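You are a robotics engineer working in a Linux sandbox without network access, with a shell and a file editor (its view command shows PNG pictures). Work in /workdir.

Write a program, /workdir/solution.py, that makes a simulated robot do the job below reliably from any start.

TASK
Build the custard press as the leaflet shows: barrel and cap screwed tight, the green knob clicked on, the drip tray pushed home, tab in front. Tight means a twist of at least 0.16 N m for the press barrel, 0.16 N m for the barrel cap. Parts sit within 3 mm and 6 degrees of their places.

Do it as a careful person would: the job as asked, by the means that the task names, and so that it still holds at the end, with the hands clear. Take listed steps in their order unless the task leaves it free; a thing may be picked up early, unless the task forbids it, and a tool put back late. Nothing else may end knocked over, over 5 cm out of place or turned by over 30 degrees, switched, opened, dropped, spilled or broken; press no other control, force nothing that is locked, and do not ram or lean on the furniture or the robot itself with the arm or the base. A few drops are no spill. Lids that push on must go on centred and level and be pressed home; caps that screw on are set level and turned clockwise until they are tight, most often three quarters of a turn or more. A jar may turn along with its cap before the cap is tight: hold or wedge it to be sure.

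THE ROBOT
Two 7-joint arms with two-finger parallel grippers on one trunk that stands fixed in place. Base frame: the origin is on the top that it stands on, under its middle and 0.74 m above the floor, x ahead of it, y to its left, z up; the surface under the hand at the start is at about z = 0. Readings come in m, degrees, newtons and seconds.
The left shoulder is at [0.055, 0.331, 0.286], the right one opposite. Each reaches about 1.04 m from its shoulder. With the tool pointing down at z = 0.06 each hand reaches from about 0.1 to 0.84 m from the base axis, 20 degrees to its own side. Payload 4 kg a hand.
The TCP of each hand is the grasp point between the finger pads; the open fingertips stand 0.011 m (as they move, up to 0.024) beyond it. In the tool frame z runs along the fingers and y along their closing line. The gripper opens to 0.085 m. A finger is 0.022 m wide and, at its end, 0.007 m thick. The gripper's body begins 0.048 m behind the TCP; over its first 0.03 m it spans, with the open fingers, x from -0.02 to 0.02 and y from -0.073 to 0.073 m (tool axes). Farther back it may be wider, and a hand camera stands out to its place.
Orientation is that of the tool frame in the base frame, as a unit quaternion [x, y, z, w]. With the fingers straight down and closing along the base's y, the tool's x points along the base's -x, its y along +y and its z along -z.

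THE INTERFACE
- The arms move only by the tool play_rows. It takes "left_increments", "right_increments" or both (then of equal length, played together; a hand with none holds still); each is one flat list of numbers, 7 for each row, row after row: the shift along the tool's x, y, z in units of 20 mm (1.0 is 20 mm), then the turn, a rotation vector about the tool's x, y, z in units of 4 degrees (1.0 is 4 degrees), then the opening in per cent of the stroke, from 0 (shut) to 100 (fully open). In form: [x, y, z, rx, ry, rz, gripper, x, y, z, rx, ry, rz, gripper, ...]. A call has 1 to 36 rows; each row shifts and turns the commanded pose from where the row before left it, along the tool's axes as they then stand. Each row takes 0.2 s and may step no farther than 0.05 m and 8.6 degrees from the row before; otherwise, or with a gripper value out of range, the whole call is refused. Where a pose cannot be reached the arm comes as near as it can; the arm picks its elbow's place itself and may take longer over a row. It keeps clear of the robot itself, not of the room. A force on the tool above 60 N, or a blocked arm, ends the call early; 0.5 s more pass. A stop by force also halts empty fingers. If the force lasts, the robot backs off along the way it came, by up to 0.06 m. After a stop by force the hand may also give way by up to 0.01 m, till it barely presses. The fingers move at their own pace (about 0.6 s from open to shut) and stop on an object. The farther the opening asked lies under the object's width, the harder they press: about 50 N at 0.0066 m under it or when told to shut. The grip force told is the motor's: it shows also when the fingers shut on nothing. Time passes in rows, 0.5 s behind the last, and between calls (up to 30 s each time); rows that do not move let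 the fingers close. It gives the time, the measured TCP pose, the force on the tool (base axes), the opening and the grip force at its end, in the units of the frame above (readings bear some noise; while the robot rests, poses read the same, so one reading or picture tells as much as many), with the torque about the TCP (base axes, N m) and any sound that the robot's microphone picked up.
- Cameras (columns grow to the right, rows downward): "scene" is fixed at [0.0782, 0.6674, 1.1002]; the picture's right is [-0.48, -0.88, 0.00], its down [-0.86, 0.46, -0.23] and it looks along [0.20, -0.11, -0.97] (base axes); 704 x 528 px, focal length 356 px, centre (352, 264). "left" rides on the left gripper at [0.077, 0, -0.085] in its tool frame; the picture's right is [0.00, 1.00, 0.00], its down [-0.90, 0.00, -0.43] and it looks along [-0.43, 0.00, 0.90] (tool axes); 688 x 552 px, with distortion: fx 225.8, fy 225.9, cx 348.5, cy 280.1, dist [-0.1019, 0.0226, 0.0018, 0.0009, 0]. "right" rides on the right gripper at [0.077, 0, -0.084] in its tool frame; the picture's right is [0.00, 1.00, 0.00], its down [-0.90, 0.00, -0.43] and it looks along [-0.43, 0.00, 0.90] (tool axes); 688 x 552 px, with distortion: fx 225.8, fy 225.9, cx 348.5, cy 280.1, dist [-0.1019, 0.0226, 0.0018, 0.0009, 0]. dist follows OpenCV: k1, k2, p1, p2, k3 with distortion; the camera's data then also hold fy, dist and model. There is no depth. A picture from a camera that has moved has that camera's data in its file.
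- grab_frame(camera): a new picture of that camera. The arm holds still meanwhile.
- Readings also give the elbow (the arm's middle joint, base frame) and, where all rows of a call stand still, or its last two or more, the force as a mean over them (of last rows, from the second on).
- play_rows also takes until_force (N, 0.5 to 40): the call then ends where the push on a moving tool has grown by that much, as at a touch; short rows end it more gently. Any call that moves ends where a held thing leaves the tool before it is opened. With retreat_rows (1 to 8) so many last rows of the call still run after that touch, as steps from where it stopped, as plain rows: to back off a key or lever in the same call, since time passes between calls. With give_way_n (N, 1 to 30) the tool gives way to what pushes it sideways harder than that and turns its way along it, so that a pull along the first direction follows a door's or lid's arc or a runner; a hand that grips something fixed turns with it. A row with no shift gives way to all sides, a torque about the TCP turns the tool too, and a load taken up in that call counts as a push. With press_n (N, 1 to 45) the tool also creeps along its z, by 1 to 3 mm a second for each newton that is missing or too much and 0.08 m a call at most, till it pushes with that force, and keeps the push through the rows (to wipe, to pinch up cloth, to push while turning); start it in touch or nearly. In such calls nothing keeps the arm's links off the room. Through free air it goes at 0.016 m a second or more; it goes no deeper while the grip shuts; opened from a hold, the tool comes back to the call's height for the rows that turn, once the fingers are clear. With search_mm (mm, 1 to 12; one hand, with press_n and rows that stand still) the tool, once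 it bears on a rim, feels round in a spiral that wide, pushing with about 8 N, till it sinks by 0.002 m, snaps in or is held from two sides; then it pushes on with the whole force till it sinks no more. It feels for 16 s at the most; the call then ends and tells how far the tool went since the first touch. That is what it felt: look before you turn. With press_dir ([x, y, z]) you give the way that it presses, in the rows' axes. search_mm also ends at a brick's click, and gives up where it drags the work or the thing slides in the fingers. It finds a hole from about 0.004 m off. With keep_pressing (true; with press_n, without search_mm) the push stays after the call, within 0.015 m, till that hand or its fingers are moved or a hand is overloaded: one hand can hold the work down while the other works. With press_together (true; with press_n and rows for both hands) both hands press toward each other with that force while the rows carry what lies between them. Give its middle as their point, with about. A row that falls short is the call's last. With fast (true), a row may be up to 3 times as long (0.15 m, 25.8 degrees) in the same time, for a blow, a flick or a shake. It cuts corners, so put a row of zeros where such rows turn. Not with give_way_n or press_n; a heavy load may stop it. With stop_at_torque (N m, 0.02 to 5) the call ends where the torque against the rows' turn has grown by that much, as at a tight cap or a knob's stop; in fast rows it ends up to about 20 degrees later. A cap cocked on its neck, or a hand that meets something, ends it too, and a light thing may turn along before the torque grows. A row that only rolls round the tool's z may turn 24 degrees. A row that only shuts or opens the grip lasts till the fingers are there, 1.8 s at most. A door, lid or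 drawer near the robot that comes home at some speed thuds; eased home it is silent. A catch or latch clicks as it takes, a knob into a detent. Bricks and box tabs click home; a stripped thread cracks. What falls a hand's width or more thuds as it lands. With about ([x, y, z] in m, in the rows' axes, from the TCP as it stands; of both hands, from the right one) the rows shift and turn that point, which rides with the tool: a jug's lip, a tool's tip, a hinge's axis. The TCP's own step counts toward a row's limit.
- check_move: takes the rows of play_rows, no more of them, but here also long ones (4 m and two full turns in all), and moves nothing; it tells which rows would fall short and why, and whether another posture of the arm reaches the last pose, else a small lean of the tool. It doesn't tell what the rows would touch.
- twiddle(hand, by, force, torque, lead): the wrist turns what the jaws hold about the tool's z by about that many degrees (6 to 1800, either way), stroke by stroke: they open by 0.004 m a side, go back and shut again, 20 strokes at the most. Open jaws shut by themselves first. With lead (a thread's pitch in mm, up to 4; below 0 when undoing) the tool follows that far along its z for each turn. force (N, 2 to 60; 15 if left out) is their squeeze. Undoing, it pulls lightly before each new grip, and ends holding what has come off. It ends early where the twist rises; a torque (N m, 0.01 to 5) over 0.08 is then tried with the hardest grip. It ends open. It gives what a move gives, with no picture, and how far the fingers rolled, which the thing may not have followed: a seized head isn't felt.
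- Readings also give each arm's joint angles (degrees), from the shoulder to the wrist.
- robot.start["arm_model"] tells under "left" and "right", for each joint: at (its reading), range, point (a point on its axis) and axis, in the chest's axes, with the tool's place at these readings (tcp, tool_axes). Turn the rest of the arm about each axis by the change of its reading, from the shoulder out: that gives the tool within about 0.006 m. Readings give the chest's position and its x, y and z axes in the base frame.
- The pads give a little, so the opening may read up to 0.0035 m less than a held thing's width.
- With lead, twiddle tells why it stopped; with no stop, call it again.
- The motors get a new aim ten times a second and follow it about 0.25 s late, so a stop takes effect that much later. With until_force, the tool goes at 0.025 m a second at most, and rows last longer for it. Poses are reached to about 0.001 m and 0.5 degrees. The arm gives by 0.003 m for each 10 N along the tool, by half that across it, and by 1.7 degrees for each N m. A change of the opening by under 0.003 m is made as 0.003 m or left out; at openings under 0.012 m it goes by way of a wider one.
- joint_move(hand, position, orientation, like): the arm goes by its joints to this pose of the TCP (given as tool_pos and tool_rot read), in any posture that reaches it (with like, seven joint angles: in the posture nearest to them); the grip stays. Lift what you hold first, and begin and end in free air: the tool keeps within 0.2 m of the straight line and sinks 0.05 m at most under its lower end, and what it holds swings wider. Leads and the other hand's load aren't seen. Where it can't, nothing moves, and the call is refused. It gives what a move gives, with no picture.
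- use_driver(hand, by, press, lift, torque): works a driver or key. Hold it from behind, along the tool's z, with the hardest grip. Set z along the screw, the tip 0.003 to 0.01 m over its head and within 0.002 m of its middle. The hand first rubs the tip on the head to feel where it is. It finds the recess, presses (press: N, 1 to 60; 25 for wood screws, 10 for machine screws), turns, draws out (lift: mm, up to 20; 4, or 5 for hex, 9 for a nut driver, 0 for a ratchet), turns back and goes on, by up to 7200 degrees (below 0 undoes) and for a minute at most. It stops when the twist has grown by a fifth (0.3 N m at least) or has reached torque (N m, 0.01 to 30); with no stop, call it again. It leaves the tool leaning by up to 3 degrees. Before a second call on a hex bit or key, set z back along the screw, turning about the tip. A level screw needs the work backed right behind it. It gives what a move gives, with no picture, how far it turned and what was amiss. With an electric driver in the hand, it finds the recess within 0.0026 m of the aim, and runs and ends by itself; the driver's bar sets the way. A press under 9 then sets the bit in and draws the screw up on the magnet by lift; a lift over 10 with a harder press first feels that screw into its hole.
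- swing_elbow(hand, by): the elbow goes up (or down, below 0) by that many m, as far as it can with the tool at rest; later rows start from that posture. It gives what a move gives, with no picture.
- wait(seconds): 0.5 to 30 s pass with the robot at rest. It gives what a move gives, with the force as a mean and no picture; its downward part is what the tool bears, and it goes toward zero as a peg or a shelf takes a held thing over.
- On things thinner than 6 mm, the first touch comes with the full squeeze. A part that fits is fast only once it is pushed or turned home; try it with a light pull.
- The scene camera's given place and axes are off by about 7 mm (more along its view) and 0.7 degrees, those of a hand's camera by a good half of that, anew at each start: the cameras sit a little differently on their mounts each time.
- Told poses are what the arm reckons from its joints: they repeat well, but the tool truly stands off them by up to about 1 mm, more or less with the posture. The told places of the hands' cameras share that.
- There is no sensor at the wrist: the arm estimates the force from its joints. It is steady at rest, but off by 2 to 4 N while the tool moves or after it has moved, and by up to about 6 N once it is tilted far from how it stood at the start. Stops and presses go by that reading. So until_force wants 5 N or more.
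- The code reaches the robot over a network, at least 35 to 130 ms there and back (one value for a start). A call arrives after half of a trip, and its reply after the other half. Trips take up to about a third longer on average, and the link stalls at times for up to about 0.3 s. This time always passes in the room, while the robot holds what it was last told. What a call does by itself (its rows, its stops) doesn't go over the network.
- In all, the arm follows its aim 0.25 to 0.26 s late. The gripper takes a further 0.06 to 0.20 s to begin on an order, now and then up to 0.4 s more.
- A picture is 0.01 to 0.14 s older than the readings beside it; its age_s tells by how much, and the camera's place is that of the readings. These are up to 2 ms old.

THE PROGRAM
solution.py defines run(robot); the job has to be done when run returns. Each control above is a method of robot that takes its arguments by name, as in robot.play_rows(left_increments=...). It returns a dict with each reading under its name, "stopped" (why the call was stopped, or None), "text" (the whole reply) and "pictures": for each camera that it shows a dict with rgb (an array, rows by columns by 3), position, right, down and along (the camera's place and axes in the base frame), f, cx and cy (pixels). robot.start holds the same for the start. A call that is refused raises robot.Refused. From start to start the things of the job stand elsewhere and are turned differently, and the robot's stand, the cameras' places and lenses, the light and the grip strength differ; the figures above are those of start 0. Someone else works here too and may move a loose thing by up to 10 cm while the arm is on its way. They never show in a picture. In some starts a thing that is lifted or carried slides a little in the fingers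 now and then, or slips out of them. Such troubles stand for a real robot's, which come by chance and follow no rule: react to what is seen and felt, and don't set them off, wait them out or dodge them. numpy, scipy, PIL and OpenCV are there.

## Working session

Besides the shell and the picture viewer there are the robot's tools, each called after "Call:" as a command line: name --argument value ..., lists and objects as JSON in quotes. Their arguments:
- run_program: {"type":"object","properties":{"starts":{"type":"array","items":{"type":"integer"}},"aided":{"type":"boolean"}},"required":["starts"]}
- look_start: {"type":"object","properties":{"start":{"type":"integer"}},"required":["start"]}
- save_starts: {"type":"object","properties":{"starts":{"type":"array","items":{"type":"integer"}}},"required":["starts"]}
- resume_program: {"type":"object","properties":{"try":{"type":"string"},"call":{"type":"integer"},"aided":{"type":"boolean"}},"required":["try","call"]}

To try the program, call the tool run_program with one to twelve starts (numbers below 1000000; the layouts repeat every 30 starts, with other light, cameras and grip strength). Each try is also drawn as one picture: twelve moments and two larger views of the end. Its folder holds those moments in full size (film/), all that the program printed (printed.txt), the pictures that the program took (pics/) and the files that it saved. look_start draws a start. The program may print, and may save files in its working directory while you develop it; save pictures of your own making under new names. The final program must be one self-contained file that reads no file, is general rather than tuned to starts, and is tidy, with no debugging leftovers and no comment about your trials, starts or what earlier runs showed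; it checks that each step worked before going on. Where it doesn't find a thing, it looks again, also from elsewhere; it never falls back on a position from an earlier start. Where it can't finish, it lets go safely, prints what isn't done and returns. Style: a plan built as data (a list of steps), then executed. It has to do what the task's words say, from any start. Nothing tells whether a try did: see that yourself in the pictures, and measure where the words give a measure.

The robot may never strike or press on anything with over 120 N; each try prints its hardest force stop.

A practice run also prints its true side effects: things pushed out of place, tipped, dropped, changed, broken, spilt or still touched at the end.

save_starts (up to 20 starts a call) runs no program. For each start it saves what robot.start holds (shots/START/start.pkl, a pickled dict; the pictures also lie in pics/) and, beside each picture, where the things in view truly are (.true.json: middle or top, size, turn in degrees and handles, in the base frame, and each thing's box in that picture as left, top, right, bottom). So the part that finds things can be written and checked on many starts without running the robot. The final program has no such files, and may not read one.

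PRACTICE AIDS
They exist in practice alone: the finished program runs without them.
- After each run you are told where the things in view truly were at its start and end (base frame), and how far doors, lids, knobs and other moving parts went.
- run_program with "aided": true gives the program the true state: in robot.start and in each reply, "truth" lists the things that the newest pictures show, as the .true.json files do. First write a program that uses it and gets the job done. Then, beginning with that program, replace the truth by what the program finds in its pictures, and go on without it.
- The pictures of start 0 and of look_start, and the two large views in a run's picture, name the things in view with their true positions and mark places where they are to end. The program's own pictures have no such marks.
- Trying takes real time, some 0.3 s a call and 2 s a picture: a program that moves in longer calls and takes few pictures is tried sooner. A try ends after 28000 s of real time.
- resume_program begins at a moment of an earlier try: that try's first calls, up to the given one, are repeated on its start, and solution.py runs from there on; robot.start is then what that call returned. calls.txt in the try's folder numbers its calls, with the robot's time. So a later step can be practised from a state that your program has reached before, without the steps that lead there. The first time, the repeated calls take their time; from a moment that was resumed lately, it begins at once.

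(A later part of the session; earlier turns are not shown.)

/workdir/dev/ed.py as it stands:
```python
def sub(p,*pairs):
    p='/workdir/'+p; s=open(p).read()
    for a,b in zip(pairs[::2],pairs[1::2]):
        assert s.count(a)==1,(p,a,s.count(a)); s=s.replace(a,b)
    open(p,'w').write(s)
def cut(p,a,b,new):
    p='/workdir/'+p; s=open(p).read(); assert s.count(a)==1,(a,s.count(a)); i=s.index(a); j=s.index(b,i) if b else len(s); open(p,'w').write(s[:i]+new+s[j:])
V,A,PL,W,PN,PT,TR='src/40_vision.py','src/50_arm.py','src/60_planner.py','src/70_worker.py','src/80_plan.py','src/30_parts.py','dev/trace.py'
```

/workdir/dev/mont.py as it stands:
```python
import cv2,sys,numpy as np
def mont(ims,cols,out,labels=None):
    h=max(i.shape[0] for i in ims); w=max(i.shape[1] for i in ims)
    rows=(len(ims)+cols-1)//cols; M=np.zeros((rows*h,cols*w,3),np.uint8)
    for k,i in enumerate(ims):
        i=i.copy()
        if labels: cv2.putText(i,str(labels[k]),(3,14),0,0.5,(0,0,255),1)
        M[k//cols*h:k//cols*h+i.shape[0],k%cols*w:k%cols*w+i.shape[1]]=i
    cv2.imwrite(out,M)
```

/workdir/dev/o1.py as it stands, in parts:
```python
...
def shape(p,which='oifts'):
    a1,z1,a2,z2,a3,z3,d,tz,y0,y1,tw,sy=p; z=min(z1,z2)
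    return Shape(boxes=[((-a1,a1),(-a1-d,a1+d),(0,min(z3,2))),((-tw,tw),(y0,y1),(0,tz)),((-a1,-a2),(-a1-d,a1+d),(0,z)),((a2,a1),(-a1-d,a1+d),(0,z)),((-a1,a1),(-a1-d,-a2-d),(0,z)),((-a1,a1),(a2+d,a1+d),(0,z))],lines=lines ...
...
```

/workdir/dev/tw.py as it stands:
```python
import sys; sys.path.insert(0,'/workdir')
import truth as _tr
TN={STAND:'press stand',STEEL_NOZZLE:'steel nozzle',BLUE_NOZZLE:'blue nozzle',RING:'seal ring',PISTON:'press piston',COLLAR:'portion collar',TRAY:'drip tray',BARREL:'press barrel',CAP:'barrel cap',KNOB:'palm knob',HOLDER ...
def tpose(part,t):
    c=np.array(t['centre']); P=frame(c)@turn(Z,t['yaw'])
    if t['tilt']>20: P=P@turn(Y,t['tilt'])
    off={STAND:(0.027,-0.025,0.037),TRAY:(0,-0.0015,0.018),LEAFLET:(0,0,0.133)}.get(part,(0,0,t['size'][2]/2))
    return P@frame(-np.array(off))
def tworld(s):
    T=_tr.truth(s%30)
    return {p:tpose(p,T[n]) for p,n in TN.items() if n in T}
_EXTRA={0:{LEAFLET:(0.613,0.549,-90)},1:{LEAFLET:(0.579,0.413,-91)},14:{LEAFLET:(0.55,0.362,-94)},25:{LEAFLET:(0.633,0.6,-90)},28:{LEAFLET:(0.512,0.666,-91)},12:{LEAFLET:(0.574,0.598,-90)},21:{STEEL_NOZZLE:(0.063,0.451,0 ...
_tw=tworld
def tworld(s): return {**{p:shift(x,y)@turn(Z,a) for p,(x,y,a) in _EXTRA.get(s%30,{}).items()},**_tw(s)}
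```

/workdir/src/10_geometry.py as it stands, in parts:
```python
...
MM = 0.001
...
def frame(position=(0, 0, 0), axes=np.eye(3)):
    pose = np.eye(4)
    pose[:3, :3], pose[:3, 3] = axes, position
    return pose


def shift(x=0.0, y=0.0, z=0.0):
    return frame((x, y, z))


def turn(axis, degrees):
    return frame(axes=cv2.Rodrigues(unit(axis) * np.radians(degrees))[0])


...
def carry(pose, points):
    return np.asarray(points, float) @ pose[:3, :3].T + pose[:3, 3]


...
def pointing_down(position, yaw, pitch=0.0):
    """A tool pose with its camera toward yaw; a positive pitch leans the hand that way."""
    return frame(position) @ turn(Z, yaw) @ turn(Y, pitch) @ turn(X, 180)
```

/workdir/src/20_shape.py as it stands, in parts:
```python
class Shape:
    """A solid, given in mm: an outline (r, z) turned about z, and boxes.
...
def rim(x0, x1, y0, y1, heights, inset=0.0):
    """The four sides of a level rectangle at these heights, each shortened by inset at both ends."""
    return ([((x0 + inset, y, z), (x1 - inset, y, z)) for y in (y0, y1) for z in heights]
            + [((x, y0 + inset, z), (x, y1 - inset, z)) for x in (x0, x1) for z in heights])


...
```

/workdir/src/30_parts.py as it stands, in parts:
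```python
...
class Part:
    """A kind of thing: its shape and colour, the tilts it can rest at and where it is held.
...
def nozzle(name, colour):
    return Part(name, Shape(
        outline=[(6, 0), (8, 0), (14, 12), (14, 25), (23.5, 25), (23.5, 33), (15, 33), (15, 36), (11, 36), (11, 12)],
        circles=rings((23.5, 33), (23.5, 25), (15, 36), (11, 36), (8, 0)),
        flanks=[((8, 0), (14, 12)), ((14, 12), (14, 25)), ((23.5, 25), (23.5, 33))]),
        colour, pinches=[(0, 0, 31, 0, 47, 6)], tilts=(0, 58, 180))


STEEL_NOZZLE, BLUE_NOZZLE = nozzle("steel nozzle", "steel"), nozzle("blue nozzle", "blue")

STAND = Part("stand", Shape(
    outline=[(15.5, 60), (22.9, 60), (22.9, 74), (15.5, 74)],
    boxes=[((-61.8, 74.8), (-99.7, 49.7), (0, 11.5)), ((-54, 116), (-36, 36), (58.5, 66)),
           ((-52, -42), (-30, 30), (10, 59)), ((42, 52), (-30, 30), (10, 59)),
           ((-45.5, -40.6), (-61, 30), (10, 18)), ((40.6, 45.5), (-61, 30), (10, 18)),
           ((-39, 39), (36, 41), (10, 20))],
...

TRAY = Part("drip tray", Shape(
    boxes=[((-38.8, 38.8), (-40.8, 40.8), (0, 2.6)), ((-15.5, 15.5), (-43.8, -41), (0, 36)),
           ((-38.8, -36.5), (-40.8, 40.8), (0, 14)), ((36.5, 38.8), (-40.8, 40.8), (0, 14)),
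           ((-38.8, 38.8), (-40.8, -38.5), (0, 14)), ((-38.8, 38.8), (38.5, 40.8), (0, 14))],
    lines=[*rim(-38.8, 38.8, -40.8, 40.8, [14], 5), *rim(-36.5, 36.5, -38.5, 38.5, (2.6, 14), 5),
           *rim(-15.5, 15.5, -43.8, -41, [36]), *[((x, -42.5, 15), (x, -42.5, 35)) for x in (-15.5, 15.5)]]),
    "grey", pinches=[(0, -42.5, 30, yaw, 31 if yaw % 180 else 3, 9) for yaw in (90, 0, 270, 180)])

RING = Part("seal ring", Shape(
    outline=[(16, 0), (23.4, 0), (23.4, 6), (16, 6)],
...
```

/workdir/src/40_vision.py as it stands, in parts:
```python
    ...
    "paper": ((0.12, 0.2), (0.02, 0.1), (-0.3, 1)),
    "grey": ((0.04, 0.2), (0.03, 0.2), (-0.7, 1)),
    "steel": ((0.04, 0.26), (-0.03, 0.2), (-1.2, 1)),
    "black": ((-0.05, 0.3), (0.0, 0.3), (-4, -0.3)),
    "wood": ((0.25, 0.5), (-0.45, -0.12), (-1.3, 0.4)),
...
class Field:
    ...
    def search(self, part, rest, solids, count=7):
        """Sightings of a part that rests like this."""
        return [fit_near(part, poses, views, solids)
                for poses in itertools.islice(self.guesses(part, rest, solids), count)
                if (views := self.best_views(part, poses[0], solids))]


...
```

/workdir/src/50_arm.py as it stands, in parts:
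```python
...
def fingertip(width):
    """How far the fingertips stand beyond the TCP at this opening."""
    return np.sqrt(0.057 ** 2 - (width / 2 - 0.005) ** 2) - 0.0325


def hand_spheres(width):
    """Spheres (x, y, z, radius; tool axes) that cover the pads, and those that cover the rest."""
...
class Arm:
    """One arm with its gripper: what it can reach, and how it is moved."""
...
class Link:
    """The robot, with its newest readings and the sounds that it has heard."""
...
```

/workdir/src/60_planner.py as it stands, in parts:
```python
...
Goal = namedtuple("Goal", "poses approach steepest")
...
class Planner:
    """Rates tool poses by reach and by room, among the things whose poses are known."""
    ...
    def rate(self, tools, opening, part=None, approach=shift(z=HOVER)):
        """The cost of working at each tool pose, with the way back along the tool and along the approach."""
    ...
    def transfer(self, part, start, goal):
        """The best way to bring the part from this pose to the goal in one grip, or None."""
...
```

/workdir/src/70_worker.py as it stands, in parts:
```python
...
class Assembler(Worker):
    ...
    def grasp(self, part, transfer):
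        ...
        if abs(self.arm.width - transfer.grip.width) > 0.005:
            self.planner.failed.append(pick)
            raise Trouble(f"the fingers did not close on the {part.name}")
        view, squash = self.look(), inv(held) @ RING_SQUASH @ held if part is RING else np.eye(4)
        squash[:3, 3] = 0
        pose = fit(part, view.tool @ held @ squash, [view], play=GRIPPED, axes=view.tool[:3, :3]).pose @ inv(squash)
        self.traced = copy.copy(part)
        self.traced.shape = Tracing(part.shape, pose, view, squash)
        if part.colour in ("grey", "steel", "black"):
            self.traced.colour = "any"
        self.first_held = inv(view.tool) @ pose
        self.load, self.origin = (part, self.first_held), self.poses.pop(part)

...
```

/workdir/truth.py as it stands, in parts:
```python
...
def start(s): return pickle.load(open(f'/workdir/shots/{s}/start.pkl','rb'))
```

```bash
cd /workdir && python - <<'E'
exec(open('dev/ed.py').read())
cut(PT,'TRAY = Part(','RING = Part(','''TRAY = Part("drip tray", Shape(
    boxes=[((-38.3, 38.3), (-40.6, 40.6), (0, 1.8)), ((-15.4, 15.4), (-43.8, -41), (0, 35.8)),
           ((-38.3, -36.5), (-40.6, 40.6), (0, 14)), ((36.5, 38.3), (-40.6, 40.6), (0, 14)),
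           ((-38.3, 38.3), (-40.6, -38.8), (0, 14)), ((-38.3, 38.3), (38.8, 40.6), (0, 14))],
    lines=[*rim(-38.3, 38.3, -40.6, 40.6, [14], 5), *rim(-37.1, 37.1, -39.4, 39.4, [1.8], 4),
           *rim(-15.4, 15.4, -43.8, -41, [35.8]), *[((x, -40.6, 15), (x, -40.6, 35)) for x in (-15.4, 15.4)]]),
    "grey", pinches=[(0, -42.5, 30, yaw, 31 if yaw % 180 else 4, 9) for yaw in (90, 0, 270, 180)])

''')
sub(PT,'nozzle("steel nozzle", "steel")','nozzle("steel nozzle", "grey")')
sub(V,'''    "grey": ((0.04, 0.2), (0.03, 0.2), (-0.7, 1)),
    "steel": ((0.04, 0.26), (-0.03, 0.2), (-1.2, 1)),
''','''    "grey": ((0.035, 0.26), (-0.02, 0.22), (-1.2, 1)),
''')
sub(W,'("grey", "steel", "black")','("grey", "black")')
E
cat > dev/chk3.py <<'E'
import re
for l in open('/workdir/v/b.txt'):
    m=re.findall(r'(\*?)(\d\.\d\d)/(\d+)',l); t=int(re.search(r'tilt (-?\d+)',l)[1])
    if t<0: continue
    if not m or not m[0][0] or float(m[0][1])<0.5 or abs(int(m[0][2])-t)>12 or float(m[1][1] if len(m)>1 else 0)>float(m[0][1])-0.2: print(l.strip()[4:90])
E
cat dev/all.txt | xargs -n 9 -P 2 python dev/t3.py steel,barrel,piston,tray 2>&1 | sort > v/b.txt; python dev/chk3.py
cat > dev/p3.py <<'E'
exec(open('/workdir/dev/lib.py').read())
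class R: start=_tr.start(3)
L=Arm(Link(R),'left')
class NoC:
    def depth(s,c,r): return np.zeros(c.shape[:-2])
for s in range(30):
    W=tworld(s); P=Planner(L,W); P.clutter=NoC(); S=W[STAND]; seat=S@shift(0,-.005,.0115)
    pads,forward=hand_spheres(0.0)[0],S[:3,1]; tab=seat@shift(0,-0.0438,0.02); out=[]
    for yaw in (90,270,0,180):
        row=[]
        for lean in (-15,0,15,30,45):
            tool=tab@turn(X,lean)@pointing_down((0,0,0),yaw)@shift(z=-fingertip(0)); c=carry(tool,pads[:,:3])-tab[:3,3]
            T=frame(-forward*(c@forward+pads[:,3])[c[:,2]<0.018].max())@tool; B=frame(-forward*0.069)@T
            a,b=P.rate(T[None],0.,TRAY)[0],P.rate(B[None],0.,TRAY)[0]
            row.append('%.0f'%(a+b) if np.isfinite(a+b) else 'x' if not np.isfinite(a) else 'b')
        out.append(' '.join(row))
    res=[]
    for v in (-62,-30,-12,-5):
        w=P.transfer(TRAY,W[TRAY],Goal([S@shift(0,v*MM,.0125)],frame(S[:3,:3]@[0,-.112-v*MM,.0]),45)); res.append('%.1f'%w.cost if w else '-')
    print(s,' | '.join(out),'  carry',*res)
E
python dev/p3.py
```

```text
start28 barrel tilt 0 *0.42/0 0.14/95 *0.13/180 0.13/95 0.13/95 0.11/95 21s
start28 steel nozzle tilt 59 *0.43/58 *0.19/180 0.15/58 0.14/180 0.14/180 0.13/180 26s
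start31 barrel tilt 0 *0.47/0 0.25/95 0.15/95 0.14/95 *0.14/180 0.09/0 11s
start48 steel nozzle tilt 59 *0.47/58 *0.20/180 0.17/180 0.16/58 0.12/58 *0.12/0 18s
start51 barrel tilt 0 *0.47/0 0.17/95 *0.14/180 0.10/0 0.09/95 0.06/95 13s
start7 barrel tilt 0 *0.45/0 0.22/95 0.16/95 *0.15/180 0.11/95 0.11/95 16s
start7 steel nozzle tilt 0 *0.39/0 *0.18/58 0.16/180 *0.15/180 0.15/58 0.15/58 23s
start3 barrel tilt 0 *0.45/0 *0.25/180 0.21/95 0.20/0 0.18/95 0.16/95 13s
start3 steel nozzle tilt 0 *0.42/0 0.23/58 0.18/0 0.16/58 0.16/58 0.16/58 19s
start14 steel nozzle tilt 58 *0.45/58 *0.18/180 0.15/58 0.14/180 *0.14/0 0.12/180 27s
start18 steel nozzle tilt 59 *0.44/58 0.16/180 *0.15/180 0.14/180 *0.12/0 0.10/58 23s
0 x 1 0 2 x | x 2 0 0 1 | x 5 x x 2 | x 2 0 0 1   carry 1.6 1.6 3.0 5.7
1 x x x x x | x x x x x | x x x x x | x x x x x   carry - - - -
2 x 4 5 b x | x 3 2 3 b | x x b b b | x b b b b   carry 8.9 8.9 8.9 9.8
3 x 1 0 3 x | x 2 0 0 2 | x b x 3 2 | x 2 0 0 2   carry 2.2 3.7 - -
4 x x x x x | x b b x x | x 2 b b x | x 2 b b x   carry - - - -
5 x 1 1 b x | x 1 0 x x | x 2 b b x | x x x b x   carry 4.2 4.7 - -
6 x b b x x | x b b b b | x b b b b | x b b b b   carry - - - -
7 x b x x x | x x x x x | x b x x x | x b x x x   carry - - - -
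8 x 3 x x x | x 4 x x x | x b x x x | x 4 x x x   carry 5.9 11.9 - -
9 x b x x x | x 4 b x x | x 2 b b x | x 2 b b x   carry 5.3 5.3 - -
10 x 1 2 4 x | x 1 0 0 1 | x x 3 2 2 | x 2 0 0 1   carry - - - -
11 x 3 4 x x | x 1 0 0 2 | x 2 0 0 2 | x 4 1 b x   carry 2.5 4.7 - -
12 x 4 x x x | x 1 0 0 b | x 3 1 1 2 | x 2 0 0 2   carry 2.5 3.1 5.3 -
13 x 2 x x x | x x x x x | x 3 x x x | x 3 x x x   carry 1.7 2.1 4.3 -
14 x 3 x x x | x 1 0 0 1 | x 3 1 1 1 | x 2 0 0 1   carry - - - -
15 x 2 3 4 x | x 1 0 0 2 | x 5 2 1 1 | x 2 0 0 1   carry 1.2 1.2 2.6 6.6
16 x b x x x | x b x x x | x b x x x | x b x x x   carry 3.9 3.9 - -
17 x b x x x | x b x x x | x b x x x | x b x x x   carry 2.2 3.5 - -
18 x 1 b x x | x 3 b x x | x 4 x x x | x 2 b x x   carry 4.2 5.6 - -
19 x 1 1 3 x | x 1 0 0 2 | x x x 3 2 | x 2 0 0 1   carry 0.2 0.2 1.6 3.9
20 x x x x x | x b b x x | x 2 b b x | x 2 b b x   carry - - - -
21 x 2 3 x x | x 1 0 0 1 | x 2 0 0 1 | x 4 2 1 1   carry 1.8 2.3 5.8 -
22 x x x x x | x x x b b | x x x 2 b | x x x 3 b   carry 3.5 4.1 - -
23 x 2 2 b x | x x 3 b x | x 4 b x x | x 3 3 b x   carry 4.4 4.4 5.9 -
24 x b x x x | x b x x x | x b x x x | x b x x x   carry 1.7 2.2 - -
25 x x x x x | x b x x x | x b b b x | x b b b x   carry - - - -
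26 x 1 1 4 x | x 1 0 0 1 | x 2 0 0 1 | x x x 2 1   carry 2.4 4.6 - -
27 x b x x x | x b x x x | x b x x x | x b x x x   carry 4.3 6.0 - -
28 x 4 x x x | x 2 b x x | x 2 b b x | x 3 b b x   carry 2.5 3.1 - -
29 x x x x x | x x 0 1 1 | x 4 0 1 1 | x 4 0 1 1   carry 10.9 13.3 - -
```

```bash
cd /workdir && ls && ls src dev runs | head -150 && wc -l src/*.py
```

```text
__pycache__
b.sh
build.sh
dev
lg.sh
pics
runs
shots
solution.py
src
start0
truth.py
v
dev:
all.txt
base.py
chk3.py
col.py
col2.py
e1.py
e2.py
e3.py
e4.py
e5.py
e6.py
e7.py
ed.py
fitgeo.py
g1.py
g2.py
g3.py
g4.py
geo.py
lib.py
m0.py
m1.py
m2.py
m3.py
m4.py
m5.py
mont.py
mv.py
o1.py
opt.py
ov.py
p1.py
p2.py
p3.py
q12.pkl
q4.pkl
rect.py
showrun.py
sv.py
t1.py
t2.py
t3.py
t4.py
t5.py
trace.py
tw.py
v1.py

runs:
003_start3
004_start25
005_start3
006_start4
007_start12
008_start14
008_start2
009_start2
010_start12
010_start13
011_start13
012_start13
013_start13
014_start13
015_start13
016_start13
017_start13
018_start0
018_start16
018_start19
018_start25
018_start28
018_start31
018_start35
018_start44
018_start48
018_start51
018_start57
018_start7
019_start0
019_start3
020_start0
020_start3
021_start0
021_start3
022_start14
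022_start18
022_start21
022_start26
022_start7
022_start9
023_start14
023_start16
023_start18
023_start21
023_start27
023_start7

src:
10_geometry.py
20_shape.py
30_parts.py
40_vision.py
50_arm.py
60_planner.py
70_worker.py
80_plan.py
   78 src/10_geometry.py
  115 src/20_shape.py
   98 src/30_parts.py
  394 src/40_vision.py
  159 src/50_arm.py
  169 src/60_planner.py
  551 src/70_worker.py
   49 src/80_plan.py
 1613 total
```

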